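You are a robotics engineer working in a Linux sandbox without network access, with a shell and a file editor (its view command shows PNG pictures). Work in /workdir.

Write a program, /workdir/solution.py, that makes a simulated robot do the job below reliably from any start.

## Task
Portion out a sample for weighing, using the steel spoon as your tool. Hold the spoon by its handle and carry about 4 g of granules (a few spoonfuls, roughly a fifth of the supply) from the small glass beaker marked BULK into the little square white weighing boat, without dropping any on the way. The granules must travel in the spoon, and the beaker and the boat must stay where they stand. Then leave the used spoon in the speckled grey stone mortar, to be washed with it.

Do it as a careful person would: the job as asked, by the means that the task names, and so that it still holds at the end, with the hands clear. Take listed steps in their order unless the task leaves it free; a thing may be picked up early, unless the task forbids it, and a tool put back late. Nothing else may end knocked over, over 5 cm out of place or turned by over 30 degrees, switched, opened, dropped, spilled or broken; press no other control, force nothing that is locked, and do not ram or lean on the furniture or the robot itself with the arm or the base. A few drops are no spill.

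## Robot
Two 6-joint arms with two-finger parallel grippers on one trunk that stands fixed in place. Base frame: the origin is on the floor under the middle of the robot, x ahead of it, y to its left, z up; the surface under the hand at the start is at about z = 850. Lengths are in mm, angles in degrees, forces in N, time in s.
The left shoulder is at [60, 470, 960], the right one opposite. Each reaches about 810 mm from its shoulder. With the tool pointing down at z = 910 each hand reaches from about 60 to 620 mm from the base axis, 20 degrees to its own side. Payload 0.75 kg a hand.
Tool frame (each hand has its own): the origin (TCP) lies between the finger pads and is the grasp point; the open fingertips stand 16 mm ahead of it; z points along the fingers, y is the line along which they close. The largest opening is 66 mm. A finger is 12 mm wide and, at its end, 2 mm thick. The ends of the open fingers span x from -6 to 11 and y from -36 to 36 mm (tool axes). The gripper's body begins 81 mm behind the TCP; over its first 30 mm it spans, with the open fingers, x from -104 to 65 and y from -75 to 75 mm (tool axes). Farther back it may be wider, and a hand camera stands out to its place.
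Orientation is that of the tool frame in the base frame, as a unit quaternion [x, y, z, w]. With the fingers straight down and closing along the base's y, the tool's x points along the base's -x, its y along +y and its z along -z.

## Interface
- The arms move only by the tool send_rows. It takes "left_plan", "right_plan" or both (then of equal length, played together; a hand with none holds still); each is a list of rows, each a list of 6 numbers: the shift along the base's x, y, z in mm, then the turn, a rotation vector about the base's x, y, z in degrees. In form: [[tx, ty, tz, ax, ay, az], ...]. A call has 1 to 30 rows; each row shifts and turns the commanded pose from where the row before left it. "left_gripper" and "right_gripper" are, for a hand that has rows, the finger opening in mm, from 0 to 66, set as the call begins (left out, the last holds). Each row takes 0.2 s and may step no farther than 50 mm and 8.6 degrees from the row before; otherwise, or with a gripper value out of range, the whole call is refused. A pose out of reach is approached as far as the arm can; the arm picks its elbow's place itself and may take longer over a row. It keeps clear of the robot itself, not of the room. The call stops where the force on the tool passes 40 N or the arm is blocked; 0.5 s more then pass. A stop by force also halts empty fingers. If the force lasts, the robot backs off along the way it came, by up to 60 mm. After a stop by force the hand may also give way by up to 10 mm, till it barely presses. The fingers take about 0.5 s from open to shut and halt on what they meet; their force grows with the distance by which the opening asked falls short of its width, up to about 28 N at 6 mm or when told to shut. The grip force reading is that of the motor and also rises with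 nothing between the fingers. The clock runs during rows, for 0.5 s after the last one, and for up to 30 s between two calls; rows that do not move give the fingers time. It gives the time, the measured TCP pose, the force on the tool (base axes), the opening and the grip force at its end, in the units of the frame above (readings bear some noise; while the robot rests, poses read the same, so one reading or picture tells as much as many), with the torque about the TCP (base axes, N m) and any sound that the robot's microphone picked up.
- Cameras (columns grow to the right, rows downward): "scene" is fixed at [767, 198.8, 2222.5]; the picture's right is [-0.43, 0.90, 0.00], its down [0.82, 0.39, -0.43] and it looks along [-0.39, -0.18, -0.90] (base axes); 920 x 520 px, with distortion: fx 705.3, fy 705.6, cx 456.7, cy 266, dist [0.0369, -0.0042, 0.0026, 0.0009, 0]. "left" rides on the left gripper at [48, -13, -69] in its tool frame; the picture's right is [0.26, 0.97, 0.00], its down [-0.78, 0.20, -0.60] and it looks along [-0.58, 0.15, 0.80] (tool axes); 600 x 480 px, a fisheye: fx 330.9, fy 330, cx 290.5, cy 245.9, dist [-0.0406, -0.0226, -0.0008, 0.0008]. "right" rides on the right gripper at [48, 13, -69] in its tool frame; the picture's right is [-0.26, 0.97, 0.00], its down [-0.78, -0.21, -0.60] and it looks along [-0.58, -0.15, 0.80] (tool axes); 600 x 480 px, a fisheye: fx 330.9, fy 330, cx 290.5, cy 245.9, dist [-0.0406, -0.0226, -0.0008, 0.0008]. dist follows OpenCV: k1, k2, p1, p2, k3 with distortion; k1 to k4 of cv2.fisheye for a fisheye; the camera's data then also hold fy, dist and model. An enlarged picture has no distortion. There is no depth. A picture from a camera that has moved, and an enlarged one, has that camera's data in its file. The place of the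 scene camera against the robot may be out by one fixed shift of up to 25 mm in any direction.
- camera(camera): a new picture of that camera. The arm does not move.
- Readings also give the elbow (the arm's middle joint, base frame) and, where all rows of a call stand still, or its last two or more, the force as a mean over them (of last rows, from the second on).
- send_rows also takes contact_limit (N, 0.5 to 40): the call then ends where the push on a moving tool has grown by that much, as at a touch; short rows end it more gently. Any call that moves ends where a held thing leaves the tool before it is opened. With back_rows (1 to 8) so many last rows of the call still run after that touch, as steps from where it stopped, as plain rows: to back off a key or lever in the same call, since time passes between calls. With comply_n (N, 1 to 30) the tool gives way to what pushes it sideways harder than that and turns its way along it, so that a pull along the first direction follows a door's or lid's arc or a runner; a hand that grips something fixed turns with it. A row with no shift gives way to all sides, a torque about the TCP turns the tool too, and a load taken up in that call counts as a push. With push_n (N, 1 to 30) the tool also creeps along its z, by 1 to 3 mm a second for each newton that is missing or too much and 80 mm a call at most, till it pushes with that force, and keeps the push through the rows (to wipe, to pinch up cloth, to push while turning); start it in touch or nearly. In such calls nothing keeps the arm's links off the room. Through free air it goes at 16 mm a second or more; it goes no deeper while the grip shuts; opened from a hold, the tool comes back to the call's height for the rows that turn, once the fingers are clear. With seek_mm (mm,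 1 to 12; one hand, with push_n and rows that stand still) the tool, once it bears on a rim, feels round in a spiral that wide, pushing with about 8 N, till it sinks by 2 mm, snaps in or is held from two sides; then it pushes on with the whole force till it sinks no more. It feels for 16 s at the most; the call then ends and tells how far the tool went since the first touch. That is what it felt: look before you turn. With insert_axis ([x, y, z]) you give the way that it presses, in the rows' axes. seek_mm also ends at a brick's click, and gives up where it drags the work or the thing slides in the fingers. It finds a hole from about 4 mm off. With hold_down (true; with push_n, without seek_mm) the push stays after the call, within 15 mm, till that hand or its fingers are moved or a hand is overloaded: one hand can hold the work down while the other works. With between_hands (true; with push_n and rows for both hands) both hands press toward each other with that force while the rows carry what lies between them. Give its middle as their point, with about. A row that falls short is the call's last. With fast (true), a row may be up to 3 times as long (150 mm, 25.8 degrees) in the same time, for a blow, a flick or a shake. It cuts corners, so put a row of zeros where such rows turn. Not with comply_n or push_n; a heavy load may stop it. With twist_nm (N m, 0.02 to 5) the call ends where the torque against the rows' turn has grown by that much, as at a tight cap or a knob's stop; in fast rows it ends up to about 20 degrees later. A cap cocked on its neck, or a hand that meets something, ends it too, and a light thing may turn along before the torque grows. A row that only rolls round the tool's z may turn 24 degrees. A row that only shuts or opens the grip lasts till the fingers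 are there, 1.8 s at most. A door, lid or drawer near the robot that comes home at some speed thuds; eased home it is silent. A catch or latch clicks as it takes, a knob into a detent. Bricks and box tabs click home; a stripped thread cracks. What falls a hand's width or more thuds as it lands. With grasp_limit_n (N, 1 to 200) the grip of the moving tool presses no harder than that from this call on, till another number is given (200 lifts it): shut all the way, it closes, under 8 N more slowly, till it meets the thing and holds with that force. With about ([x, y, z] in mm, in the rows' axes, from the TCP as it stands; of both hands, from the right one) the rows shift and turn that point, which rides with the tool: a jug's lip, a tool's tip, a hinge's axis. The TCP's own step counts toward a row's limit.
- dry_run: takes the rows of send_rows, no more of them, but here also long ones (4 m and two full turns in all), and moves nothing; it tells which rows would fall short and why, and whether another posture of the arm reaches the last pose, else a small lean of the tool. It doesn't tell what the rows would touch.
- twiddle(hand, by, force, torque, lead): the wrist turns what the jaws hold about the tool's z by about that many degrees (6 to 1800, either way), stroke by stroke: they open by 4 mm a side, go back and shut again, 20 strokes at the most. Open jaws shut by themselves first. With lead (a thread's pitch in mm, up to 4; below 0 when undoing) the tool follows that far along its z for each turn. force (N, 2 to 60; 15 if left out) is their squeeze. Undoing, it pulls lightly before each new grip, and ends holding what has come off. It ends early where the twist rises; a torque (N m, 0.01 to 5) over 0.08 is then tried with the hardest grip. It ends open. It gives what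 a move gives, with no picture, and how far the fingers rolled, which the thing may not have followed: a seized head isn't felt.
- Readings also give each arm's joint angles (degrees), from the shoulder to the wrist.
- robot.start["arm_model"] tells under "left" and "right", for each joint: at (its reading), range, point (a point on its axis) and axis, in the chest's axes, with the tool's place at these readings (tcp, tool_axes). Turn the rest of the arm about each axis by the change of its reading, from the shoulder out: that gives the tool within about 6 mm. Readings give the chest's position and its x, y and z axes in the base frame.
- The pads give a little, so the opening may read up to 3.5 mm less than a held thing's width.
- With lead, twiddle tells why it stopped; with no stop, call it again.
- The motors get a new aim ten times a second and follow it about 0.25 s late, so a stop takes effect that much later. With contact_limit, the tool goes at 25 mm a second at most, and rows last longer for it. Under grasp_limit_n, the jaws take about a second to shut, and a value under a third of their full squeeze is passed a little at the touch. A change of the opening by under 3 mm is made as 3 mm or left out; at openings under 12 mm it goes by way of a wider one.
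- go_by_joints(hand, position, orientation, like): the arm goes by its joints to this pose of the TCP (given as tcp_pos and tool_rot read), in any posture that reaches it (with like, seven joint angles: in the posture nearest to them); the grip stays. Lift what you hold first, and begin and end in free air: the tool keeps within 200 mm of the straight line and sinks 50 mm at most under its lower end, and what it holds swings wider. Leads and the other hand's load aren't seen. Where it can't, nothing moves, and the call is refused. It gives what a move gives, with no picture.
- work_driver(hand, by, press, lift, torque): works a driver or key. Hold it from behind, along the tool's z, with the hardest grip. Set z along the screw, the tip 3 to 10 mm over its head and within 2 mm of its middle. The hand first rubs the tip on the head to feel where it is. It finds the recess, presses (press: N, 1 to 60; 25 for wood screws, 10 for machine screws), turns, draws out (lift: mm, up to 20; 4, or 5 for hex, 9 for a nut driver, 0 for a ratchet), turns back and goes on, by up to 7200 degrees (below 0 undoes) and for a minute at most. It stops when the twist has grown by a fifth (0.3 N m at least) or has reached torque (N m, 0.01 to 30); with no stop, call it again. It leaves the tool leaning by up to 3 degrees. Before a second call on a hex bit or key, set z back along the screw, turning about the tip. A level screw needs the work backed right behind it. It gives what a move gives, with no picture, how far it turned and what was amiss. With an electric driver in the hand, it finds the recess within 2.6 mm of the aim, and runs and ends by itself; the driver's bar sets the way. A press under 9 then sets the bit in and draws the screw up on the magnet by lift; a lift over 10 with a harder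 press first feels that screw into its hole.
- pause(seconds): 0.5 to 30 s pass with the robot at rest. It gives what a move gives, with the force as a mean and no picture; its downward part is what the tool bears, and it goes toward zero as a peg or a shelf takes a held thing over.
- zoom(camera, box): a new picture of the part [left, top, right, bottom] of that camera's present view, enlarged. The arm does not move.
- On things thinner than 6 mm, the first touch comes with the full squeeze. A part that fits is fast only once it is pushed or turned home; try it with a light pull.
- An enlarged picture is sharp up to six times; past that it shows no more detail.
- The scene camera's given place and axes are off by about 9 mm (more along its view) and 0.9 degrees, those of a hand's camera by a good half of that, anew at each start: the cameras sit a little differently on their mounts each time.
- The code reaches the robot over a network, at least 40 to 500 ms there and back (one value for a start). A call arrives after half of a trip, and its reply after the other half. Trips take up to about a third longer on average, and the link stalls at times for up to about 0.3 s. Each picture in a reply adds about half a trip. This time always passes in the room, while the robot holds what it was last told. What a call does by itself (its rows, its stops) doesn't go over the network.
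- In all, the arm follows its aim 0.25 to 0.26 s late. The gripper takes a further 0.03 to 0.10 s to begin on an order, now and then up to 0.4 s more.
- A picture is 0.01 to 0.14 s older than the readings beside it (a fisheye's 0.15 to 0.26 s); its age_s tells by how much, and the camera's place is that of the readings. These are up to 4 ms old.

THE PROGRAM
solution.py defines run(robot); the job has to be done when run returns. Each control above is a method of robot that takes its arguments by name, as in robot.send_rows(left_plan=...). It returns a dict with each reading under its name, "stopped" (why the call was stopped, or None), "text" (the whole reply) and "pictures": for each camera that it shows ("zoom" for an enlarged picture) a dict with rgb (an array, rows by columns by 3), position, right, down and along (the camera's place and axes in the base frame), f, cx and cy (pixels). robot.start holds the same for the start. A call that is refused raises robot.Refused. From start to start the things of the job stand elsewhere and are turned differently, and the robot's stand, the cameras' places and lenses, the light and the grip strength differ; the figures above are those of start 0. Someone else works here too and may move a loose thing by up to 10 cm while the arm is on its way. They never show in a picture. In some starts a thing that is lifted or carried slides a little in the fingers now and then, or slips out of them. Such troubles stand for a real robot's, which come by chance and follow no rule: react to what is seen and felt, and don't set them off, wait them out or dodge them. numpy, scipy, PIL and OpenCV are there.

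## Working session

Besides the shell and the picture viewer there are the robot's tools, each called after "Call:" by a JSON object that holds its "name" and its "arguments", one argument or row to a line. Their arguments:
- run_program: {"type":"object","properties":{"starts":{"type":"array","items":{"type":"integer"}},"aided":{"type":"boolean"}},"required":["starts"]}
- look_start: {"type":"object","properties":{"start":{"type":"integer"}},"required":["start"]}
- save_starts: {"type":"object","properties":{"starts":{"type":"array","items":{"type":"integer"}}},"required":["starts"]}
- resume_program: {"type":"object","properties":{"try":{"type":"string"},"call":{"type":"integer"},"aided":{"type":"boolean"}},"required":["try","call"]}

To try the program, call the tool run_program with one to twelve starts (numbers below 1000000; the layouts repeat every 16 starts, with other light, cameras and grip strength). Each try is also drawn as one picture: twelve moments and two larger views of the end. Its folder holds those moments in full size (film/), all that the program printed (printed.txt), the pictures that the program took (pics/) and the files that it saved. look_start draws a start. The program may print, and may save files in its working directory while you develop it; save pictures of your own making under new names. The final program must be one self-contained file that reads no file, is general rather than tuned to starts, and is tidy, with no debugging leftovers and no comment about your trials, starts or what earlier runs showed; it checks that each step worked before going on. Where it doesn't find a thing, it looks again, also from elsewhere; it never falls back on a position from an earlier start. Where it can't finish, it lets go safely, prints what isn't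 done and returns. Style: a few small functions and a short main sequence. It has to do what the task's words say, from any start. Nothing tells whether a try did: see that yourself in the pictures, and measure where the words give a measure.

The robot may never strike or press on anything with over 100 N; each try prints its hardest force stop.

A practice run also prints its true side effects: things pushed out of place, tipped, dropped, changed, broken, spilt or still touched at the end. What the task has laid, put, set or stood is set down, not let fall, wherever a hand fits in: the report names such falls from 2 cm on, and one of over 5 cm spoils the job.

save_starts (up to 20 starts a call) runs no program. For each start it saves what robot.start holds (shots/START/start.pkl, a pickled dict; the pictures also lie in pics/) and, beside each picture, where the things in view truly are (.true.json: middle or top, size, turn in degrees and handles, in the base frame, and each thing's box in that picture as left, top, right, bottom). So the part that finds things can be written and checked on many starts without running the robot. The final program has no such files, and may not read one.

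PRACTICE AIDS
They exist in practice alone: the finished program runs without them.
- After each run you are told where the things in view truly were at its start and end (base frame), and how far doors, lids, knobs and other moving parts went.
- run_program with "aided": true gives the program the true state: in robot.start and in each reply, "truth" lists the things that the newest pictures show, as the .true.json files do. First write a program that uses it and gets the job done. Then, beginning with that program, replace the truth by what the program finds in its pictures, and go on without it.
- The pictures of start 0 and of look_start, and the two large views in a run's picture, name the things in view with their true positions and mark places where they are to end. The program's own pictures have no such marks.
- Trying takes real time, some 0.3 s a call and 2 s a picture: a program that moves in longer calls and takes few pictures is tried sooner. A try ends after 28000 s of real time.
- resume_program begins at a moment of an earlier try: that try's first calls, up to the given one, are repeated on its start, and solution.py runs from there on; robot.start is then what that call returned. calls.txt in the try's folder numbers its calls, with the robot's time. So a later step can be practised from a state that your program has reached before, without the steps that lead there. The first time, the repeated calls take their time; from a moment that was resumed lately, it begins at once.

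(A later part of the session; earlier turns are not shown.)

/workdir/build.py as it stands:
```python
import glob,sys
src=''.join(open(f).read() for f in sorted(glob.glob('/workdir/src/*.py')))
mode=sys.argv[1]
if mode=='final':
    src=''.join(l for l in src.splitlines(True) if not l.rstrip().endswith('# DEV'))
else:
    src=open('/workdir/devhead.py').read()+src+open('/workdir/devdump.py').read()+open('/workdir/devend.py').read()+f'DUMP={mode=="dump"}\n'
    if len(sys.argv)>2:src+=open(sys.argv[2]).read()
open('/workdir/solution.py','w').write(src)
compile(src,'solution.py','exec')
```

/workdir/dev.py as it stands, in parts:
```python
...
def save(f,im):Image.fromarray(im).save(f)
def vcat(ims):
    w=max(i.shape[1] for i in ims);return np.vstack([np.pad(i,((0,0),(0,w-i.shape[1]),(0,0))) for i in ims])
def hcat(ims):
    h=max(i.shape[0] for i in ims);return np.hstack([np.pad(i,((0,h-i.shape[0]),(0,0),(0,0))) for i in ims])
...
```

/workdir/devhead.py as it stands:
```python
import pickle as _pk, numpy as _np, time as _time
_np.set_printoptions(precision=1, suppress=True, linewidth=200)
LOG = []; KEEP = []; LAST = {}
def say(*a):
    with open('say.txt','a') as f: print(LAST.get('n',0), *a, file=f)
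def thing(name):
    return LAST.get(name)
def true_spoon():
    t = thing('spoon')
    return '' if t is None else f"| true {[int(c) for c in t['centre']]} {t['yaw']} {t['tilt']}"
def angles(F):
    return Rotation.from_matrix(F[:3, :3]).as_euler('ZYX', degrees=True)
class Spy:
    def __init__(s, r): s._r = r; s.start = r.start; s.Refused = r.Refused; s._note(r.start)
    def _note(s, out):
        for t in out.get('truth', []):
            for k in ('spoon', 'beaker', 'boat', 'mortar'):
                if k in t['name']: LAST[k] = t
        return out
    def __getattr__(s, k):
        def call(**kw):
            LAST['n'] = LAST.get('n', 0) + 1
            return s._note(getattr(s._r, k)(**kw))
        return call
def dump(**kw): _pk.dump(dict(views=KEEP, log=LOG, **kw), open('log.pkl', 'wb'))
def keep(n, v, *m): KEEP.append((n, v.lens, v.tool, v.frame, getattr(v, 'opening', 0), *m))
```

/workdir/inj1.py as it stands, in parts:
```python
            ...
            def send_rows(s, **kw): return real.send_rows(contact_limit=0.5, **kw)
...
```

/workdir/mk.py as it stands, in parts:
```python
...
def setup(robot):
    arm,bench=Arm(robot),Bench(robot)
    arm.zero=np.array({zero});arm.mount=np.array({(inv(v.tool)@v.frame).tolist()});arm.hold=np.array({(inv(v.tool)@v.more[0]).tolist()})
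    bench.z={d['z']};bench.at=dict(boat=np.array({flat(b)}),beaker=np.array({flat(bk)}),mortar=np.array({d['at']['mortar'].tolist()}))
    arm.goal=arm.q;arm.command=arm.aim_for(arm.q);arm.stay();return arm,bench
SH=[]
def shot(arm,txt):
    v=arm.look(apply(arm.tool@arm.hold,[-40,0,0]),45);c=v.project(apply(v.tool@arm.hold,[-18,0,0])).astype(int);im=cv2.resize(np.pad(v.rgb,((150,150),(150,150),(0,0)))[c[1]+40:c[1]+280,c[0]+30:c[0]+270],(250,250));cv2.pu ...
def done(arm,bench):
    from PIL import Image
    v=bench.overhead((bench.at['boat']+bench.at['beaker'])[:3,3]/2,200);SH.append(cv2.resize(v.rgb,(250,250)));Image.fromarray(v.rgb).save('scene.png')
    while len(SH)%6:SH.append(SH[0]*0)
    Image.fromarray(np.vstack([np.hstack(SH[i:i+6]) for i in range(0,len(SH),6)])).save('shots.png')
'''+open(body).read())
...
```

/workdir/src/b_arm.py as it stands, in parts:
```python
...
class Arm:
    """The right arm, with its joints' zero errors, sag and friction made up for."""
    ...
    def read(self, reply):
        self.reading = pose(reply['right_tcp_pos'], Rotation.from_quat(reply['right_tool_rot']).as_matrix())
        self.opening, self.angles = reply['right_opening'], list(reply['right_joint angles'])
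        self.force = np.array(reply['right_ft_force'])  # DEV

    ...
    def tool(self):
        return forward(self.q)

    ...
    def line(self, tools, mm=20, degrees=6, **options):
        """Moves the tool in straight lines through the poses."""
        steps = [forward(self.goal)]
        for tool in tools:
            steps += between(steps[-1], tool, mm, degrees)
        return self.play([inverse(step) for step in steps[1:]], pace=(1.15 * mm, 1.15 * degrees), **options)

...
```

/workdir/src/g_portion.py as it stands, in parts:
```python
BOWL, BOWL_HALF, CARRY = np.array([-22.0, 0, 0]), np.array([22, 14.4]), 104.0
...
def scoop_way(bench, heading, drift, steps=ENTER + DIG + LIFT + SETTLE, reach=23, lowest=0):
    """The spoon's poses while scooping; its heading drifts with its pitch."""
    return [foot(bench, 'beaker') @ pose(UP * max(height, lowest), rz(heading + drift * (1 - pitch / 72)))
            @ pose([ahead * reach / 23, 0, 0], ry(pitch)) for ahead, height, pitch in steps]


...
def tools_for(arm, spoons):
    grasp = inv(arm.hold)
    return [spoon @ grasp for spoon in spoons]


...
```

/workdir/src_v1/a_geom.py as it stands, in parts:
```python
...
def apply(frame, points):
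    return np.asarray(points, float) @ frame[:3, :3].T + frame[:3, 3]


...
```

Call:
{"name": "resume_program", "arguments": {
  "try": "059_start143",
  "call": 203
}}

```text
start 143: the program ran to its end; ended at 441 s after 48 calls; force stops 0; side effects: scoop is still touched; picture: runs/062_start143/film.png
truly, at the start (base frame, mm): sampling spoon middle [351.0, -250.0, 857.0], turned -100.0 degrees; beaker middle [365.0, -127.0, 886.0], turned 75.0 degrees; weighing boat middle [481.0, 36.0, 858.0], turned 80.0 degrees; mortar middle [374.0, 175.0, 895.0], turned 99.0 degrees; granulate jar cap middle [598.0, -450.0, 927.0], turned -96.0 degrees
truly, at the end (base frame, mm): sampling spoon middle [522.0, 11.0, 947.0], turned 100.0 degrees; beaker middle [365.0, -127.0, 886.0], turned 75.0 degrees; weighing boat middle [481.0, 35.0, 858.0], turned 79.0 degrees; mortar middle [374.0, 175.0, 895.0], turned 99.0 degrees; test sieve middle [778.0, -20.0, 867.0], turned -90.0 degrees; test sieve middle [778.0, -150.0, 867.0], turned -90.0 degrees; funnel middle [778.0, 150.0, 912.0], turned -90.0 degrees; bench towel middle [421.0, 748.0, 851.0], its own corners [[300.0, 899.0, 852.0], [308.0, 601.0, 852.0], [532.0, 602.0, 851.0], [523.0, 899.0, 851.0]], 100% lying open; blister pouch middle [628.0, 570.0, 854.0], turned -96.0 degrees; blister pouch middle [628.0, 680.0, 854.0], turned -91.0 degrees
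500.2, -49.5, 963.3] [-24.1, -16.5, -4.8] [33.1, 40.7, 0.0, 55.3, 37.4, 68.0, 105.6] None 5.9 33.1
8 427.3 [501.8, -47.1, 963.1] [-23.4, -16.7, -4.4] [33.1, 41.5, 0.0, 53.9, 37.2, 68.5, 106.1] None 5.7 33.3
9 428.2 [503.4, -45.6, 963.3] [-24.8, -16.6, -5.2] [33.2, 42.1, 0.0, 52.7, 37.1, 68.8, 106.5] None 5.9 32.8
10 429.2 [504.9, -42.1, 963.0] [-24.8, -17.7, -5.4] [33.4, 42.9, 0.0, 51.3, 36.9, 69.2, 107.1] None 5.9 33.2
11 430.2 [506.7, -39.7, 962.9] [-25.5, -16.9, -4.1] [33.5, 43.9, 0.0, 49.6, 36.6, 69.8, 107.7] None 5.9 33.3
12 431.1 [508.4, -37.8, 962.3] [-25.8, -18.1, -5.4] [33.6, 44.6, 0.0, 48.2, 36.5, 70.2, 108.1] None 5.9 32.9
13 432.1 [510.6, -35.2, 962.9] [-27.4, -17.9, -5.8] [33.7, 45.7, 0.0, 46.2, 36.3, 70.9, 108.8] None 5.9 32.3
14 433.0 [511.8, -32.0, 962.6] [-27.4, -18.9, -5.2] [33.9, 46.6, 0.0, 44.4, 36.1, 71.5, 109.5] None 5.7 32.7
15 433.9 [513.3, -29.7, 962.9] [-28.2, -19.4, -5.6] [34.0, 47.5, 0.0, 42.8, 35.9, 72.1, 110.0] None 5.9 32.7
16 434.9 [515.1, -27.5, 962.5] [-28.5, -19.7, -5.8] [34.1, 48.6, 0.0, 40.9, 35.7, 72.7, 110.6] None 5.9 33.4
17 435.8 [516.6, -24.9, 962.9] [-29.7, -20.0, -6.1] [34.2, 49.6, 0.0, 38.9, 35.5, 73.4, 111.3] None 5.9 32.6
18 437.0 [518.9, -22.1, 962.4] [-29.2, -19.7, -6.8] [34.3, 51.0, 0.0, 36.3, 35.3, 74.4, 112.1] None 5.7 33.0
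19 437.9 [520.5, -19.7, 962.8] [-30.1, -21.9, -6.3] [34.4, 52.3, 0.0, 33.7, 35.1, 75.3, 112.9] None 5.9 33.1
20 438.9 [522.3, -16.9, 961.9] [-29.0, -21.1, -6.0] [34.6, 53.9, 0.0, 30.8, 34.8, 76.4, 113.9] None 5.9 33.0
21 439.8 [524.7, -14.9, 961.9] [-27.9, -20.5, -6.2] [34.6, 55.8, 0.0, 27.2, 34.6, 77.8, 114.9] None 5.9 33.0
22 440.8 [526.0, -11.7, 960.2] [-24.2, -18.3, -4.6] [34.8, 58.4, 0.0, 22.3, 34.2, 79.7, 116.6] None 5.9 33.3
t: 440.8
left_tcp_pos: [300.4, 560.2, 1126.4]
left_tool_rot: [-0.174, 0.985, 0.0, -0.007]
left_ft_force: [0.1, -1.0, -0.5]
left_wrist_torque: [0.03, -0.01, 0.01]
left_opening: 66.0
left_gripper_force: 0.2
left_joint angles: [-20.5, -17.6, 0.0, 95.6, -0.1, 102.8, -0.5]
left_elbow: [28.1, 458.0, 1264.1]
right_tcp_pos: [526.0, -11.7, 960.2]
right_tool_rot: [0.619, 0.71, 0.23, -0.245]
right_ft_force: [-24.2, -18.3, -4.6]
right_wrist_torque: [0.28, -0.11, -0.1]
right_opening: 5.9
right_gripper_force: 33.3
right_joint angles: [34.8, 58.4, 0.0, 22.3, 34.2, 79.7, 116.6]
right_elbow: [295.0, -306.0, 1065.9]
right joints allow a turn about the tool's z of: [50.0, -290.0]
chest position: [0.0, 0.1, 960.1]
chest axes: [[1.0, 0.0, 0.0], [0.0, 1.0, 0.0], [0.0, 0.0, 1.0]]
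```

View /workdir/runs/062_start143/shots.png

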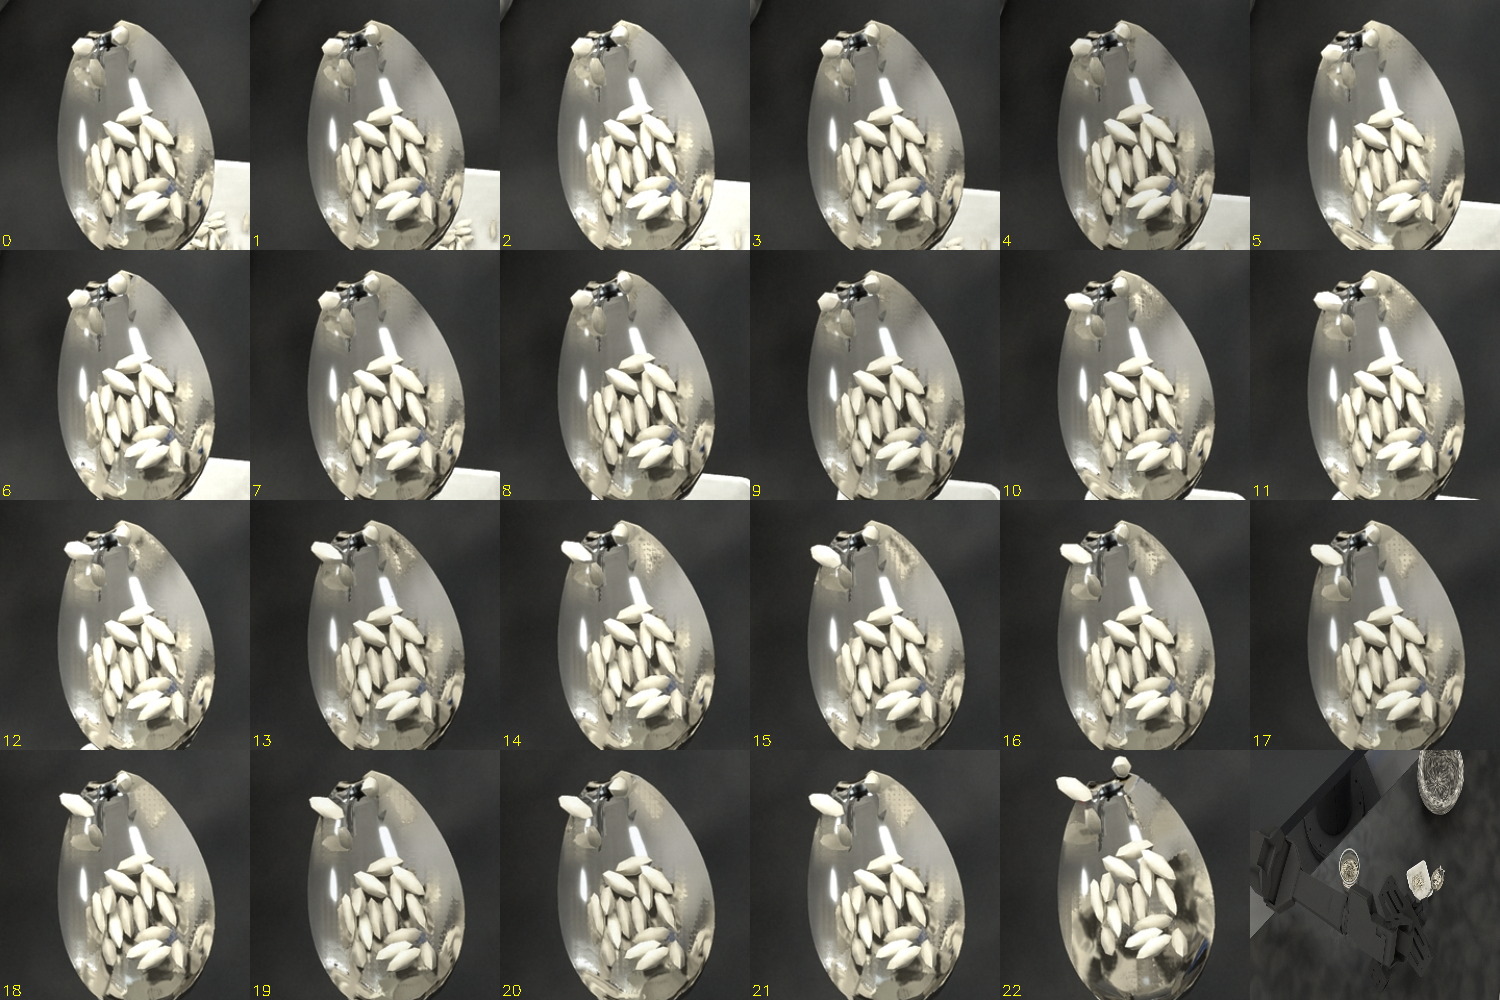

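```bash
cd /workdir && cat runs/062_start143/printed.txt; tail -48 runs/061_start143/calls.txt | head -24
```

```text
1 420.7 [489.2, -65.5, 963.7] [-22.8, -14.2, -4.6] [32.2, 36.3, 0.0, 63.0, 38.3, 65.9, 102.7] None 5.9 32.6
2 421.6 [491.4, -62.1, 964.2] [-22.0, -15.2, -4.3] [32.4, 37.1, 0.0, 61.5, 38.2, 66.3, 103.2] None 5.9 32.9
3 422.6 [492.8, -59.5, 964.2] [-22.7, -15.4, -5.1] [32.6, 37.8, 0.0, 60.3, 38.0, 66.7, 103.8] None 5.9 33.0
4 423.5 [495.5, -57.3, 963.5] [-22.9, -14.1, -4.5] [32.6, 38.6, 0.0, 59.0, 37.9, 67.0, 104.2] None 5.9 32.9
5 424.4 [496.8, -55.3, 963.0] [-23.3, -15.2, -3.8] [32.7, 39.2, 0.0, 58.0, 37.8, 67.3, 104.5] None 5.7 33.5
6 425.4 [498.6, -52.7, 962.9] [-22.1, -15.4, -4.5] [32.9, 39.9, 0.0, 56.7, 37.6, 67.6, 105.0] None 5.9 32.8
7 426.4 [500.2, -49.5, 963.3] [-24.1, -16.5, -4.8] [33.1, 40.7, 0.0, 55.3, 37.4, 68.0, 105.6] None 5.9 33.1
8 427.3 [501.8, -47.1, 963.1] [-23.4, -16.7, -4.4] [33.1, 41.5, 0.0, 53.9, 37.2, 68.5, 106.1] None 5.7 33.3
9 428.2 [503.4, -45.6, 963.3] [-24.8, -16.6, -5.2] [33.2, 42.1, 0.0, 52.7, 37.1, 68.8, 106.5] None 5.9 32.8
10 429.2 [504.9, -42.1, 963.0] [-24.8, -17.7, -5.4] [33.4, 42.9, 0.0, 51.3, 36.9, 69.2, 107.1] None 5.9 33.2
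11 430.2 [506.7, -39.7, 962.9] [-25.5, -16.9, -4.1] [33.5, 43.9, 0.0, 49.6, 36.6, 69.8, 107.7] None 5.9 33.3
12 431.1 [508.4, -37.8, 962.3] [-25.8, -18.1, -5.4] [33.6, 44.6, 0.0, 48.2, 36.5, 70.2, 108.1] None 5.9 32.9
13 432.1 [510.6, -35.2, 962.9] [-27.4, -17.9, -5.8] [33.7, 45.7, 0.0, 46.2, 36.3, 70.9, 108.8] None 5.9 32.3
14 433.0 [511.8, -32.0, 962.6] [-27.4, -18.9, -5.2] [33.9, 46.6, 0.0, 44.4, 36.1, 71.5, 109.5] None 5.7 32.7
15 433.9 [513.3, -29.7, 962.9] [-28.2, -19.4, -5.6] [34.0, 47.5, 0.0, 42.8, 35.9, 72.1, 110.0] None 5.9 32.7
16 434.9 [515.1, -27.5, 962.5] [-28.5, -19.7, -5.8] [34.1, 48.6, 0.0, 40.9, 35.7, 72.7, 110.6] None 5.9 33.4
17 435.8 [516.6, -24.9, 962.9] [-29.7, -20.0, -6.1] [34.2, 49.6, 0.0, 38.9, 35.5, 73.4, 111.3] None 5.9 32.6
18 437.0 [518.9, -22.1, 962.4] [-29.2, -19.7, -6.8] [34.3, 51.0, 0.0, 36.3, 35.3, 74.4, 112.1] None 5.7 33.0
19 437.9 [520.5, -19.7, 962.8] [-30.1, -21.9, -6.3] [34.4, 52.3, 0.0, 33.7, 35.1, 75.3, 112.9] None 5.9 33.1
20 438.9 [522.3, -16.9, 961.9] [-29.0, -21.1, -6.0] [34.6, 53.9, 0.0, 30.8, 34.8, 76.4, 113.9] None 5.9 33.0
21 439.8 [524.7, -14.9, 961.9] [-27.9, -20.5, -6.2] [34.6, 55.8, 0.0, 27.2, 34.6, 77.8, 114.9] None 5.9 33.0
22 440.8 [526.0, -11.7, 960.2] [-24.2, -18.3, -4.6] [34.8, 58.4, 0.0, 22.3, 34.2, 79.7, 116.6] None 5.9 33.3
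t: 440.8
left_tcp_pos: [300.4, 560.2, 1126.4]
left_tool_rot: [-0.174, 0.985, 0.0, -0.007]
left_ft_force: [0.1, -1.0, -0.5]
left_wrist_torque: [0.03, -0.01, 0.01]
left_opening: 66.0
left_gripper_force: 0.2
left_joint angles: [-20.5, -17.6, 0.0, 95.6, -0.1, 102.8, -0.5]
left_elbow: [28.1, 458.0, 1264.1]
right_tcp_pos: [526.0, -11.7, 960.2]
right_tool_rot: [0.619, 0.71, 0.23, -0.245]
right_ft_force: [-24.2, -18.3, -4.6]
right_wrist_torque: [0.28, -0.11, -0.1]
right_opening: 5.9
right_gripper_force: 33.3
right_joint angles: [34.8, 58.4, 0.0, 22.3, 34.2, 79.7, 116.6]
right_elbow: [295.0, -306.0, 1065.9]
right joints allow a turn about the tool's z of: [50.0, -290.0]
chest position: [0.0, 0.1, 960.1]
chest axes: [[1.0, 0.0, 0.0], [0.0, 1.0, 0.0], [0.0, 0.0, 1.0]]
204 419.5 s camera
205 419.6 s camera
206 419.8 s zoom
207 421.9 s send_rows
208 422.0 s zoom
209 424.0 s send_rows
210 424.1 s zoom
211 426.2 s send_rows
212 426.3 s zoom
213 428.3 s send_rows
214 428.4 s zoom
215 430.5 s send_rows
216 430.6 s zoom
217 432.6 s send_rows
218 432.7 s zoom
219 435.8 s send_rows
220 435.9 s zoom
221 439.9 s send_rows
222 440.0 s zoom
223 444.1 s send_rows
224 444.2 s zoom
225 448.2 s send_rows
226 448.3 s zoom
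227 452.4 s send_rows
```

```bash
cd /workdir && cat > b4.py <<'E'
def det(im):
    g=np.log(im[40:235].astype(np.float32).mean(2)+10);return (gaussian_filter(g,2)-gaussian_filter(g,8))[50:-15,70:-55]
def run(robot):
    if 'right' not in robot.start['pictures']:robot.start['pictures']={**robot.camera(camera='right')['pictures'],**robot.camera(camera='scene')['pictures']}
    Arm.stay=lambda s:None
    arm,bench=setup(robot)
    shot(arm,'0')
    d=np.array(DIR)
    for i,(mm,n) in enumerate(MOVES):
        r=robot.send_rows(right_plan=[[*(mm*d),0,0,0]]*n+[[0]*6]*2);arm.read(r)
        shot(arm,f'{mm}x{n}');s=cv2.matchTemplate(np.pad(det(SH[-2]),8),det(SH[-1]),cv2.TM_CCOEFF_NORMED).max()
        print(mm,n,round(s,2),end='; ')
        if s<.55:break
    done(arm,bench)
E
cat > go.sh <<'E'
#!/bin/bash
# go.sh RUN K DIR MOVES
(echo "DIR=$3;MOVES=$4"; cat b4.py) > b5.py; python mk.py $1 $2 b5.py
E
chmod +x go.sh; ./go.sh 059_start143 3 "[.55,.83,0]" "[(-6,5),(-6,5),(6,5),(6,5),(6,5),(-6,5),(-6,15),(6,15),(-10,10),(10,10),(-20,5),(20,5),(6,5)]"
```

```text
(no output)
```

Call:
{"name": "resume_program", "arguments": {
  "try": "059_start143",
  "call": 203
}}

```text
start 143: the program ran to its end; ended at 429 s after 12 calls; force stops 0; side effects: scoop is still touched; picture: runs/063_start143/film.png
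truly, at the start (base frame, mm): sampling spoon middle [351.0, -250.0, 857.0], turned -100.0 degrees; beaker middle [365.0, -127.0, 886.0], turned 75.0 degrees; weighing boat middle [481.0, 36.0, 858.0], turned 80.0 degrees; mortar middle [374.0, 175.0, 895.0], turned 99.0 degrees; granulate jar cap middle [598.0, -450.0, 927.0], turned -96.0 degrees
truly, at the end (base frame, mm): sampling spoon middle [482.0, -42.0, 950.0], turned 100.0 degrees; beaker middle [365.0, -127.0, 886.0], turned 75.0 degrees; weighing boat middle [481.0, 35.0, 858.0], turned 79.0 degrees; mortar middle [374.0, 175.0, 895.0], turned 99.0 degrees; test sieve middle [778.0, -20.0, 867.0], turned -90.0 degrees; test sieve middle [778.0, -150.0, 867.0], turned -90.0 degrees; bench towel middle [421.0, 748.0, 851.0], its own corners [[300.0, 899.0, 852.0], [308.0, 601.0, 852.0], [532.0, 602.0, 851.0], [523.0, 899.0, 851.0]], 100% lying open; test sieve middle [778.0, -280.0, 867.0], turned -90.0 degrees; funnel middle [778.0, 150.0, 912.0], turned -90.0 degrees; blister pouch middle [628.0, 570.0, 854.0], turned -96.0 degrees; blister pouch middle [628.0, 680.0, 854.0], turned -91.0 degrees
-6 5 0.98; -6 5 0.98; 6 5 0.98; 6 5 0.35;
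```

```bash
cd /workdir && ./go.sh 059_start143 3 "[.55,.83,0]" "[(-6,20)]+[(6,5),(-6,5)]*6+[(12,5),(-12,5)]*3+[(6,5)]+[(6,5),(-6,5)]*4+[(6,5)]+[(6,5),(-6,5)]*4+[(6,2)]*12"
```

```text
(no output)
```

Call:
{"name": "resume_program", "arguments": {
  "try": "059_start143",
  "call": 203
}}

```text
start 143: the program ran to its end; ended at 427 s after 8 calls; force stops 0; side effects: scoop is still touched; picture: runs/064_start143/film.png
truly, at the start (base frame, mm): sampling spoon middle [351.0, -250.0, 857.0], turned -100.0 degrees; beaker middle [365.0, -127.0, 886.0], turned 75.0 degrees; weighing boat middle [481.0, 36.0, 858.0], turned 80.0 degrees; mortar middle [374.0, 175.0, 895.0], turned 99.0 degrees; granulate jar cap middle [598.0, -450.0, 927.0], turned -96.0 degrees
truly, at the end (base frame, mm): sampling spoon middle [430.0, -118.0, 954.0], turned 101.0 degrees; beaker middle [365.0, -127.0, 886.0], turned 75.0 degrees; weighing boat middle [481.0, 35.0, 858.0], turned 79.0 degrees; mortar middle [374.0, 175.0, 895.0], turned 99.0 degrees; bench towel middle [421.0, 748.0, 851.0], its own corners [[300.0, 899.0, 852.0], [308.0, 601.0, 852.0], [532.0, 602.0, 851.0], [523.0, 899.0, 851.0]], 100% lying open; test sieve middle [778.0, -150.0, 867.0], turned -90.0 degrees; test sieve middle [778.0, -20.0, 867.0], turned -90.0 degrees; test sieve middle [778.0, -280.0, 867.0], turned -90.0 degrees; blister pouch middle [628.0, 570.0, 854.0], turned -96.0 degrees; blister pouch middle [628.0, 680.0, 854.0], turned -91.0 degrees
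-6 20 0.97; 6 5 0.38;
```

View /workdir/runs/063_start143/shots.png

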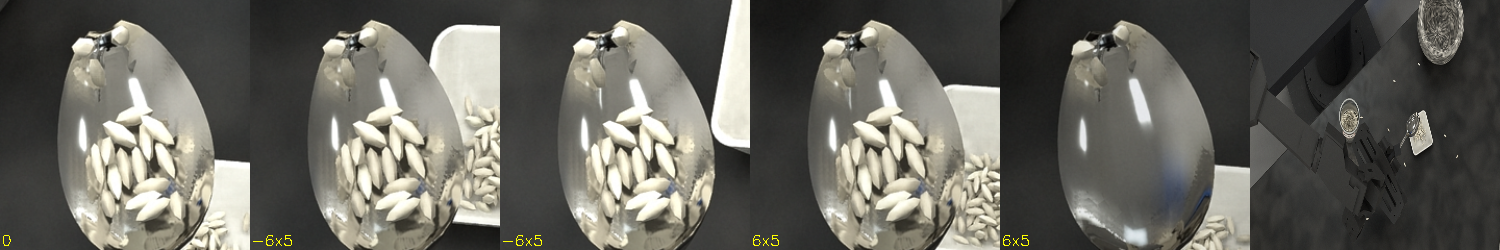

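```bash
cd /workdir && python - <<'E'
exec(open('dev.py').read())
ims=[]
for r in ('053','054','055','056','057','058'):
    f=f'runs/{r}_start130/shots.png'
    if os.path.exists(f):
        im=np.array(Image.open(f).convert('RGB'));t=[im[i:i+250,j:j+250] for i in range(0,im.shape[0],250) for j in range(0,im.shape[1],250)]
        t=[cv2.resize(x,(100,100),interpolation=cv2.INTER_AREA) for x in t if x.any()][:18];ims.append(hcat(t))
        s=open(f'runs/{r}_start130/solution.py').read();print(r,s[s.rindex('def run(robot)'):][:900])
save('v/a.png',vcat(ims))
E
./go.sh 059_start143 3 "[.55,.83,0]" "[(-3,28),(3,28)]*4+[(-4,22),(4,22)]*3+[(-5,18),(5,18)]*3+[(-6,15),(6,15)]*3"
```

```text
053 def run(robot):
    arm,bench=begin(robot)
    shot(arm,'start')
    for i in range(6):shot(arm,'now')
    for i in range(10):r=robot.pause(seconds=1.0);shot(arm,f'wait {r["right_opening"]}')
    S=arm.tool@arm.hold;W=carry_way(S,pour_way(bench,110,0,80,-90)[0])
    for k in np.array_split(np.arange(len(W)),6):
        arm.line(tools_for(arm,[W[i] for i in k]),mm=10,degrees=3);shot(arm,'carry')
    done(arm,bench)

054 def run(robot):
    arm,bench=begin(robot)
    shot(arm,'start')
    S=arm.tool@arm.hold;W=carry_way(S,pour_way(bench,110,0,80,-90)[0]);d=(W[-1]-S)[:3,3];d/=norm(d);p0=arm.reading[:3,3]
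    for i in range(10):
        r=robot.send_rows(right_plan=[[*(d*.4),0,0,0]]*4);arm.read(r);shot(arm,f'{(arm.reading[:3,3]-p0).round(1)}')
    arm.stay()
    for k in np.array_split(np.arange(2,len(W)),6):
        arm.line(tools_for(arm,[W[i] for i in k]),mm=10,degrees=3);shot(arm,'carry')
    done(arm,bench)

055 def run(robot):
    arm,bench=begin(robot)
    shot(arm,'start')
    S=arm.tool@arm.hold;W=carry_way(S,pour_way(bench,110,0,80,-90)[0]);d=(W[-1]-S)[:3,3];d/=norm(d);p0=arm.reading[:3,3]
    for v,n in [(.5,20)]*6+[(1,15)]*2+[(2,8)]*2+[(3,6),(4,5),(-5,5),(-6,5),(8,4),(-10,4)]:
        r=robot.send_rows(right_plan=[[*(d*v),0,0,0]]*n);arm.read(r);shot(arm,f'{v} {norm(arm.reading[:3,3]-p0).round(1)}')
    done(arm,bench)

056 def run(robot):
    arm,bench=begin(robot)
    shot(arm,'start')
    S=arm.tool@arm.hold;W=carry_way(S,pour_way(bench,110,0,80,-90)[0]);d=(W[-1]-S)[:3,3];d/=norm(d);p0=arm.reading[:3,3]
    for i in range(8):
        arm.line(tools_for(arm,[W[3] if i%2==0 else S]),mm=(3,3,4,4,5,5,7,7)[i],degrees=3);shot(arm,f'line {angles(arm.tool@arm.hold).round(1)}')
    for i in range(8):
        r=robot.send_rows(right_plan=[[0,0,0,*(S[:3,1]*.2)]]*5);arm.read(r);shot(arm,f'{angles(arm.tool@arm.hold).round(1)}')
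    done(arm,bench)

057 def run(robot):
    arm,bench=begin(robot)
    shot(arm,'start')
    from PIL import Image
    Image.fromarray(arm.look(apply(arm.tool@arm.hold,[-22,0,0]),20).rgb).save('close.png')
    S=arm.tool@arm.hold
    for i in range(10):
        r=robot.send_rows(right_plan=[[0,0,0,*(S[:3,1]*.25)]]*6);arm.read(r);shot(arm,f'{angles(arm.tool@arm.hold).round(1)}')
    done(arm,bench)

058 def run(robot):
    arm,bench=begin(robot)
    shot(arm,'start')
    S=arm.tool@arm.hold;W=carry_way(S,pour_way(bench,110,0,80,-90)[0]);d=(W[-1]-S)[:3,3];d/=norm(d);p0=arm.reading[:3,3]
    for i,mm in enumerate((3,3,3,3,4,4,5,5,6,6,7,7,8,8,10,10)):
        arm.line(tools_for(arm,[W[3] if i%2==0 else S]),mm=mm,degrees=3);shot(arm,f'line {mm}')
    done(arm,bench)
```

Call:
{"name": "resume_program", "arguments": {
  "try": "059_start143",
  "call": 203
}}

```text
start 143: the program ran to its end; ended at 497 s after 28 calls; force stops 0; side effects: scoop is still touched; picture: runs/065_start143/film.png
truly, at the start (base frame, mm): sampling spoon middle [351.0, -250.0, 857.0], turned -100.0 degrees; beaker middle [365.0, -127.0, 886.0], turned 75.0 degrees; weighing boat middle [481.0, 36.0, 858.0], turned 80.0 degrees; mortar middle [374.0, 175.0, 895.0], turned 99.0 degrees; granulate jar cap middle [598.0, -450.0, 927.0], turned -96.0 degrees
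truly, at the end (base frame, mm): sampling spoon middle [483.0, -43.0, 949.0], turned 101.0 degrees; beaker middle [365.0, -127.0, 886.0], turned 75.0 degrees; weighing boat middle [481.0, 35.0, 858.0], turned 79.0 degrees; mortar middle [374.0, 175.0, 895.0], turned 99.0 degrees; test sieve middle [778.0, -20.0, 867.0], turned -90.0 degrees; test sieve middle [778.0, -150.0, 867.0], turned -90.0 degrees; bench towel middle [421.0, 748.0, 851.0], its own corners [[300.0, 899.0, 852.0], [308.0, 601.0, 852.0], [532.0, 602.0, 851.0], [523.0, 899.0, 851.0]], 100% lying open; test sieve middle [778.0, -280.0, 867.0], turned -90.0 degrees; funnel middle [778.0, 150.0, 912.0], turned -90.0 degrees; blister pouch middle [628.0, 570.0, 854.0], turned -96.0 degrees; blister pouch middle [628.0, 680.0, 854.0], turned -91.0 degrees
-3 28 0.97; 3 28 0.97; -3 28 0.97; 3 28 0.98; -3 28 0.98; 3 28 0.98; -3 28 0.98; 3 28 0.98; -4 22 0.98; 4 22 0.98; -4 22 0.98; 4 22 0.27;
```

View /workdir/v/a.png

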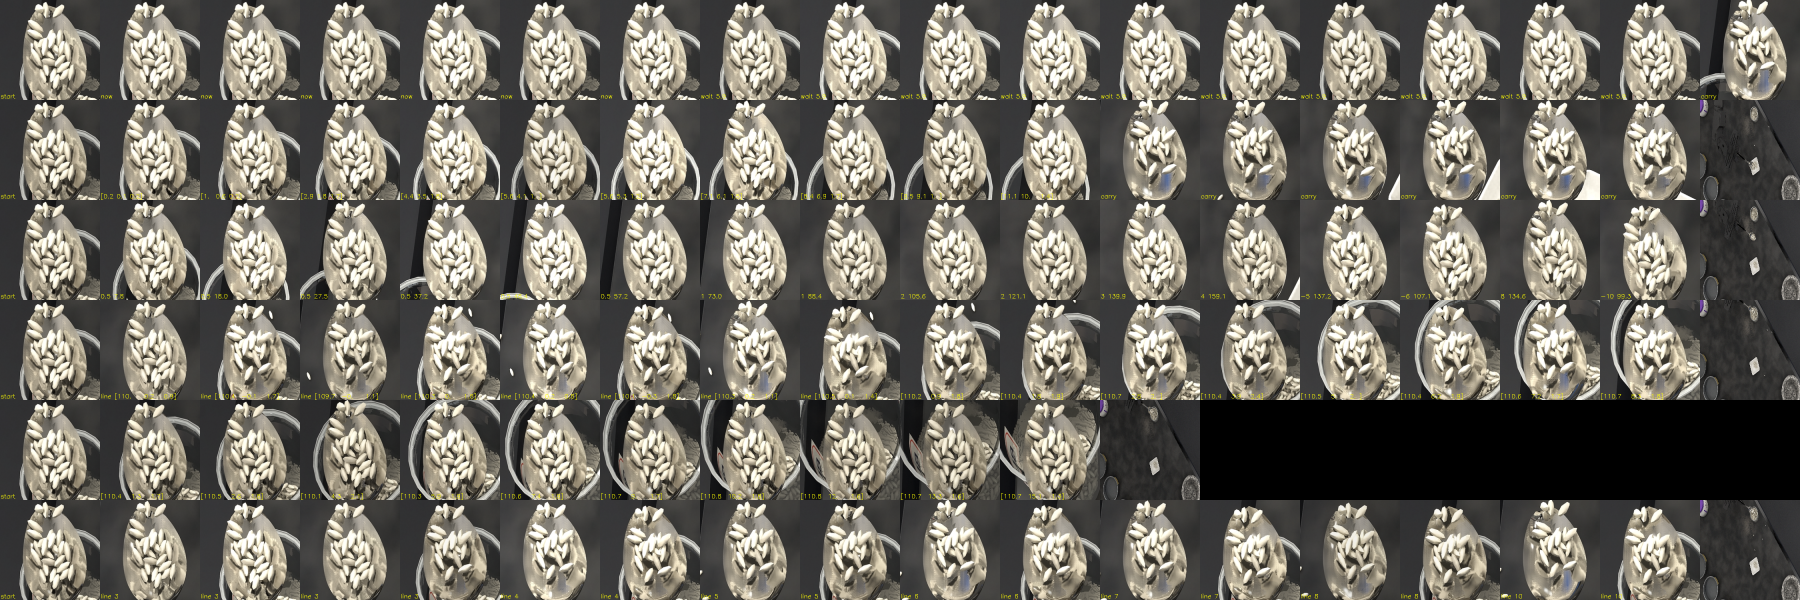

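```bash
cd /workdir && cat > b4.py <<'E'
def det(im):
    g=np.log(im[40:235].astype(np.float32).mean(2)+10);return (gaussian_filter(g,2)-gaussian_filter(g,8))[50:-15,70:-55]
def run(robot):
    if 'right' not in robot.start['pictures']:robot.start['pictures']={**robot.camera(camera='right')['pictures'],**robot.camera(camera='scene')['pictures']}
    Arm.stay=lambda s:None
    arm,bench=setup(robot)
    shot(arm,'0');S=arm.tool@arm.hold
    d=np.array(DIR)
    for i,(mm,n,*k) in enumerate(MOVES):
        k=k[0] if k else 'd'
        row={'d':[*(mm*d),0,0,0],'p':[0,0,0,*(mm*S[:3,1])],'r':[0,0,0,*(mm*S[:3,0])],'z':[0,0,mm,0,0,0],'y':[*(mm*S[:3,1]),0,0,0],'x':[*(mm*S[:3,0]),0,0,0]}[k]
        r=robot.send_rows(right_plan=[row]*n+[[0]*6]*2,about=(apply(arm.tool@arm.hold,BOWL)-arm.tool[:3,3]).tolist());arm.read(r)
        a=angles(arm.tool@arm.hold).round(1)[1:]
        shot(arm,f'{k}{mm}x{n} {a}');s=cv2.matchTemplate(np.pad(det(SH[-2]),8),det(SH[-1]),cv2.TM_CCOEFF_NORMED).max()
        print(k,mm,n,a,round(s,2),end='; ')
        if s<.45:break
    done(arm,bench)
E
./go.sh 059_start143 3 "[.55,.83,0]" "[(-.25,6,'p')]*5+[(.25,28,'p')]+[(-6,5),(6,5)]*4+[(-10,5),(10,5)]*2"
```

```text
(no output)
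```

Call:
{"name": "resume_program", "arguments": {
  "try": "059_start143",
  "call": 203
}}

```text
start 143: the program ran to its end; ended at 422 s after 6 calls; force stops 0; side effects: scoop is still touched; picture: runs/066_start143/film.png
truly, at the start (base frame, mm): sampling spoon middle [351.0, -250.0, 857.0], turned -100.0 degrees; beaker middle [365.0, -127.0, 886.0], turned 75.0 degrees; weighing boat middle [481.0, 36.0, 858.0], turned 80.0 degrees; mortar middle [374.0, 175.0, 895.0], turned 99.0 degrees; granulate jar cap middle [598.0, -450.0, 927.0], turned -96.0 degrees
truly, at the end (base frame, mm): sampling spoon middle [481.0, -40.0, 950.0], turned 101.0 degrees; beaker middle [365.0, -127.0, 886.0], turned 75.0 degrees; weighing boat middle [481.0, 35.0, 858.0], turned 79.0 degrees; mortar middle [374.0, 175.0, 895.0], turned 99.0 degrees; test sieve middle [778.0, -20.0, 867.0], turned -90.0 degrees; test sieve middle [778.0, -150.0, 867.0], turned -90.0 degrees; bench towel middle [421.0, 748.0, 851.0], its own corners [[300.0, 899.0, 852.0], [308.0, 601.0, 852.0], [532.0, 602.0, 851.0], [523.0, 899.0, 851.0]], 100% lying open; funnel middle [778.0, 150.0, 912.0], turned -90.0 degrees; test sieve middle [778.0, -280.0, 867.0], turned -90.0 degrees; blister pouch middle [628.0, 570.0, 854.0], turned -96.0 degrees; blister pouch middle [628.0, 680.0, 854.0], turned -91.0 degrees
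p -0.25 6 [-1.2 -1.1] 0.34;
```

```bash
cd /workdir && ./go.sh 059_start143 3 "[.55,.83,0]" "[(.4,6,'p')]*11+[(-.4,12,'p')]*7"
```

```text
(no output)
```

Call:
{"name": "resume_program", "arguments": {
  "try": "059_start143",
  "call": 203
}}

```text
start 143: the program ran to its end; ended at 439 s after 20 calls; force stops 0; side effects: scoop is still touched; scoop does not stay where it was left; picture: runs/067_start143/film.png
truly, at the start (base frame, mm): sampling spoon middle [351.0, -250.0, 857.0], turned -100.0 degrees; beaker middle [365.0, -127.0, 886.0], turned 75.0 degrees; weighing boat middle [481.0, 36.0, 858.0], turned 80.0 degrees; mortar middle [374.0, 175.0, 895.0], turned 99.0 degrees; granulate jar cap middle [598.0, -450.0, 927.0], turned -96.0 degrees
truly, at the end (base frame, mm): sampling spoon middle [486.0, -43.0, 968.0], turned 99.0 degrees; beaker middle [365.0, -127.0, 886.0], turned 75.0 degrees; weighing boat middle [481.0, 35.0, 858.0], turned 79.0 degrees; mortar middle [374.0, 175.0, 895.0], turned 99.0 degrees; test sieve middle [778.0, -20.0, 867.0], turned -90.0 degrees; test sieve middle [778.0, -150.0, 867.0], turned -90.0 degrees; bench towel middle [421.0, 748.0, 851.0], its own corners [[300.0, 899.0, 852.0], [308.0, 601.0, 852.0], [532.0, 602.0, 851.0], [523.0, 899.0, 851.0]], 100% lying open; funnel middle [778.0, 150.0, 912.0], turned -90.0 degrees; test sieve middle [778.0, -280.0, 867.0], turned -90.0 degrees; granulate jar cap middle [598.0, -450.0, 927.0], turned -96.0 degrees; granulate jar middle [598.0, -450.0, 891.0], turned -96.0 degrees; blister pouch middle [628.0, 570.0, 854.0], turned -96.0 degrees; blister pouch middle [628.0, 680.0, 854.0], turned -91.0 degrees
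p 0.4 6 [ 2.3 -0.7] 1.0; p 0.4 6 [ 5.  -0.5] 0.99; p 0.4 6 [ 7.1 -1. ] 0.99; p 0.4 6 [ 9.6 -1. ] 0.99; p 0.4 6 [12.3 -1. ] 0.98; p 0.4 6 [14.3 -1.2] 0.99; p 0.4 6 [16.7 -1.2] 0.99; p 0.4 6 [19.2 -1.1] 0.27;
```

View /workdir/runs/067_start143/shots.png

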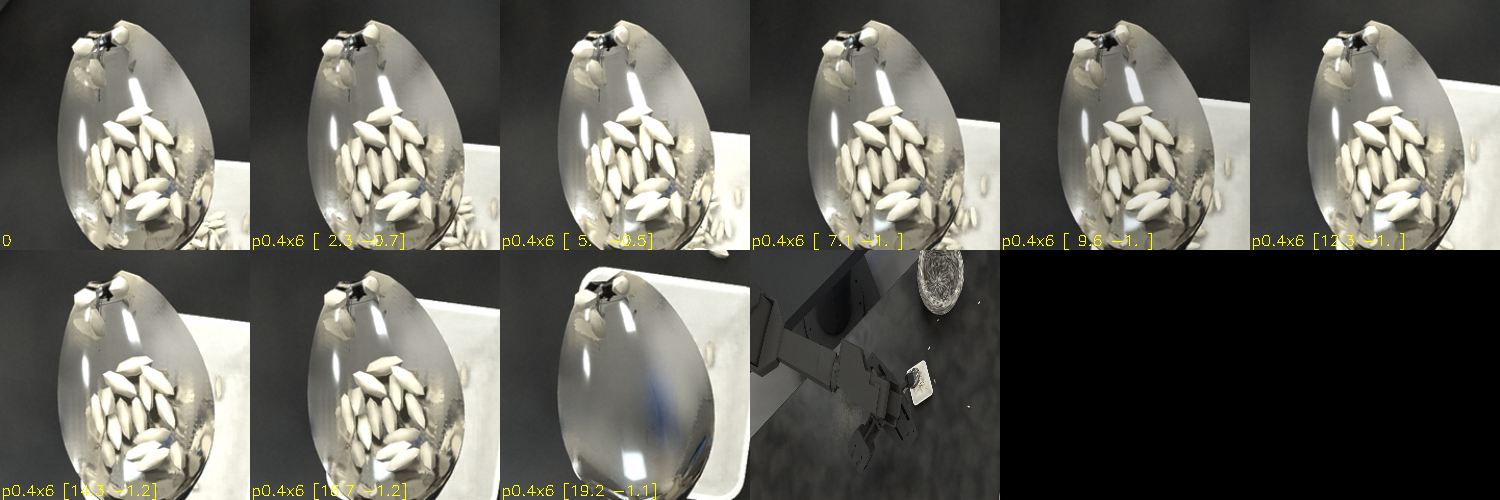

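```bash
cd /workdir && cat > b4.py <<'E'
def det(im):
    g=np.log(im[40:235].astype(np.float32).mean(2)+10);return (gaussian_filter(g,2)-gaussian_filter(g,8))[50:-15,70:-55]
def run(robot):
    if 'right' not in robot.start['pictures']:robot.start['pictures']={**robot.camera(camera='right')['pictures'],**robot.camera(camera='scene')['pictures']}
    arm,bench=setup(robot)
    shot(arm,'0');S=arm.tool@arm.hold;h=angles(S)[0]
    for i,(pitch,deg,rest,*look) in enumerate(MOVES):
        ahead,height=np.interp(pitch,(-23,0,9),(15,10,8)),np.interp(pitch,(-23,0,9),(114,104,95))
        arm.line(tools_for(arm,scoop_way(bench,h,0,[(ahead,height,pitch)])),mm=2*deg,degrees=deg,rest=rest)
        if look:continue
        a=angles(arm.tool@arm.hold).round(1)[1:]
        shot(arm,f'{pitch} {rest} {a}');s=cv2.matchTemplate(np.pad(det(SH[-2]),8),det(SH[-1]),cv2.TM_CCOEFF_NORMED).max()
        print(pitch,round(s,2),end='; ')
        if s<.45 and i>1:break
    done(arm,bench)
E
sed -i 's/(250,250));cv2.putText(im,txt/(250,250));cv2.putText(im,txt/; s/Image.fromarray(np.vstack(\[np.hstack(SH\[i:i+6\]) for i in range(0,len(SH),6)\])).save/Image.fromarray(cv2.resize(np.vstack([np.hstack(SH[i:i+12]) for i in range(0,len(SH),12)]),None,fx=.55,fy=.55,interpolation=cv2.INTER_AREA)).save/; s/while len(SH)%6/while len(SH)%12/' mk.py
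./go.sh 059_start143 3 0 "[(9,3,18),(0,3,8)]+[(-5,3,18),(9,3,18)]*10"
```

```text
(no output)
```

Call:
{"name": "resume_program", "arguments": {
  "try": "059_start143",
  "call": 198
}}

```text
start 143: the program ran to its end; ended at 424 s after 13 calls; force stops 0; side effects: scoop is still touched; picture: runs/068_start143/film.png
truly, at the start (base frame, mm): sampling spoon middle [351.0, -250.0, 857.0], turned -100.0 degrees; beaker middle [365.0, -127.0, 886.0], turned 75.0 degrees; weighing boat middle [481.0, 36.0, 858.0], turned 80.0 degrees; mortar middle [374.0, 175.0, 895.0], turned 99.0 degrees; granulate jar cap middle [598.0, -450.0, 927.0], turned -96.0 degrees
truly, at the end (base frame, mm): sampling spoon middle [375.0, -192.0, 951.0], turned 101.0 degrees; beaker middle [365.0, -127.0, 886.0], turned 75.0 degrees; weighing boat middle [481.0, 35.0, 858.0], turned 79.0 degrees; mortar middle [374.0, 175.0, 895.0], turned 99.0 degrees; prep bench fourth drawer middle [494.0, -210.0, 692.0], slid to 0.0 (shut 0.0, open 380.0); bench towel middle [421.0, 748.0, 851.0], its own corners [[300.0, 899.0, 852.0], [308.0, 601.0, 852.0], [532.0, 602.0, 851.0], [523.0, 899.0, 851.0]], 100% lying open; test sieve middle [778.0, -150.0, 867.0], turned -90.0 degrees; test sieve middle [778.0, -280.0, 867.0], turned -90.0 degrees; blister pouch middle [628.0, 570.0, 854.0], turned -96.0 degrees; blister pouch middle [628.0, 680.0, 854.0], turned -91.0 degrees
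truly, parts that move: prep bench fourth drawer slides from 0 (shut) to 380 (open) mm: 0 at the start, 0 to 0 on the way, 0 at the end; prep bench third top drawer slides from 0 (shut) to 380 (open) mm: 0 at the start, 0 to 0 on the way, 0 at the end; prep bench fifth drawer slides from 0 (shut) to 380 (open) mm: 0 at the start, 0 to 0 on the way, 0 at the end
9 0.49; 0 0.79; -5 0.76; 9 0.18;
```

View /workdir/runs/068_start143/shots.png

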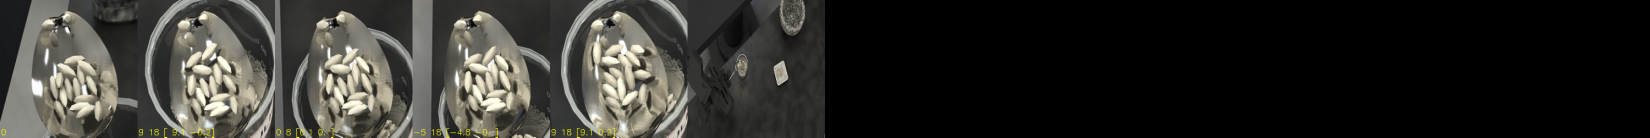

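```bash
cd /workdir && sed -i '/if s<.45 and i>1:break/d' b4.py && ./go.sh 059_start143 3 0 "[(9,3,18),(0,3,8)]+[(-5,3,18),(9,3,18)]*16"
```

```text
(no output)
```

Call:
{"name": "resume_program", "arguments": {
  "try": "059_start143",
  "call": 198
}}

```text
start 143: the program ran to its end; ended at 597 s after 73 calls; force stops 0; side effects: scoop is still touched; picture: runs/069_start143/film.png
truly, at the start (base frame, mm): sampling spoon middle [351.0, -250.0, 857.0], turned -100.0 degrees; beaker middle [365.0, -127.0, 886.0], turned 75.0 degrees; weighing boat middle [481.0, 36.0, 858.0], turned 80.0 degrees; mortar middle [374.0, 175.0, 895.0], turned 99.0 degrees; granulate jar cap middle [598.0, -450.0, 927.0], turned -96.0 degrees
truly, at the end (base frame, mm): sampling spoon middle [377.0, -192.0, 953.0], turned 101.0 degrees; beaker middle [365.0, -127.0, 886.0], turned 75.0 degrees; weighing boat middle [481.0, 35.0, 858.0], turned 79.0 degrees; mortar middle [374.0, 175.0, 895.0], turned 99.0 degrees; bench towel middle [421.0, 748.0, 851.0], its own corners [[300.0, 899.0, 852.0], [308.0, 601.0, 852.0], [532.0, 602.0, 851.0], [523.0, 899.0, 851.0]], 100% lying open; test sieve middle [778.0, -280.0, 867.0], turned -90.0 degrees; blister pouch middle [628.0, 570.0, 854.0], turned -96.0 degrees; blister pouch middle [628.0, 680.0, 854.0], turned -91.0 degrees
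9 0.62; 0 0.87; -5 0.78; 9 0.84; -5 0.9; 9 0.89; -5 0.91; 9 0.91; -5 0.9; 9 0.89; -5 0.84; 9 0.87; -5 0.89; 9 0.89; -5 0.9; 9 0.9; -5 0.88; 9 0.84; -5 0.89; 9 0.89; -5 0.89; 9 0.89; -5 0.9; 9 0.9; -5 0.9; 9 0.88; -5 0.89; 9 0.9; -5 0.9; 9 0.88; -5 0.9; 9 0.9; -5 0.81; 9 0.78;
```

View /workdir/runs/069_start143/shots.png

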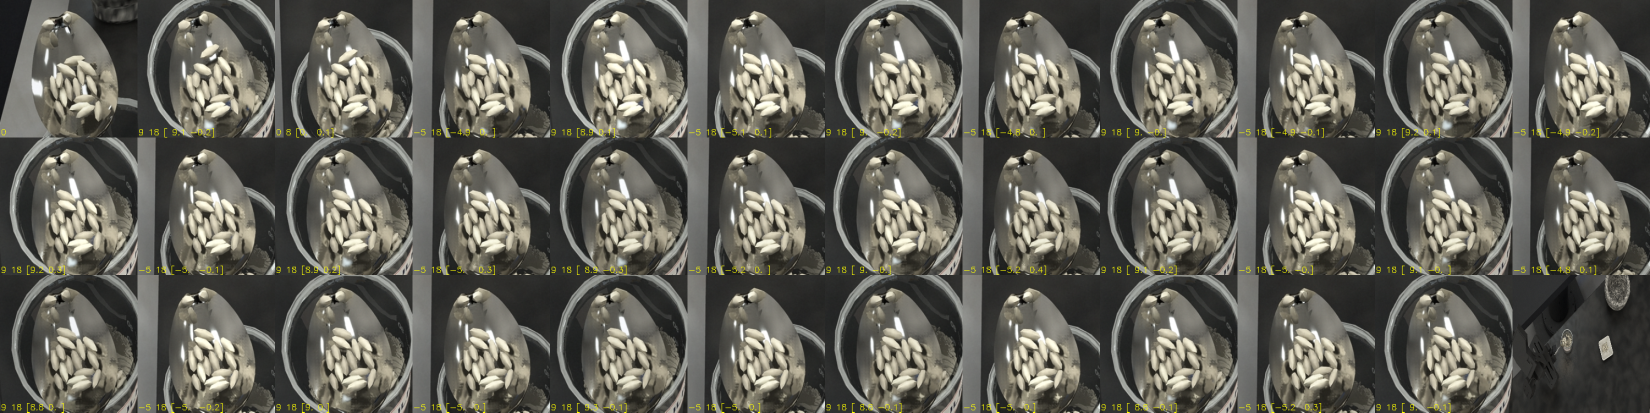

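```bash
cd /workdir && sed -i 's/mm=2\*deg,degrees=deg,rest=rest)/mm=2*deg,degrees=deg,rest=min(rest,18))\n        if rest>18:robot.pause(seconds=(rest-18)*.2)/' b4.py && ./go.sh 059_start143 3 0 "[(9,3,118),(-5,3,118)]*11"
```

```text
(no output)
```

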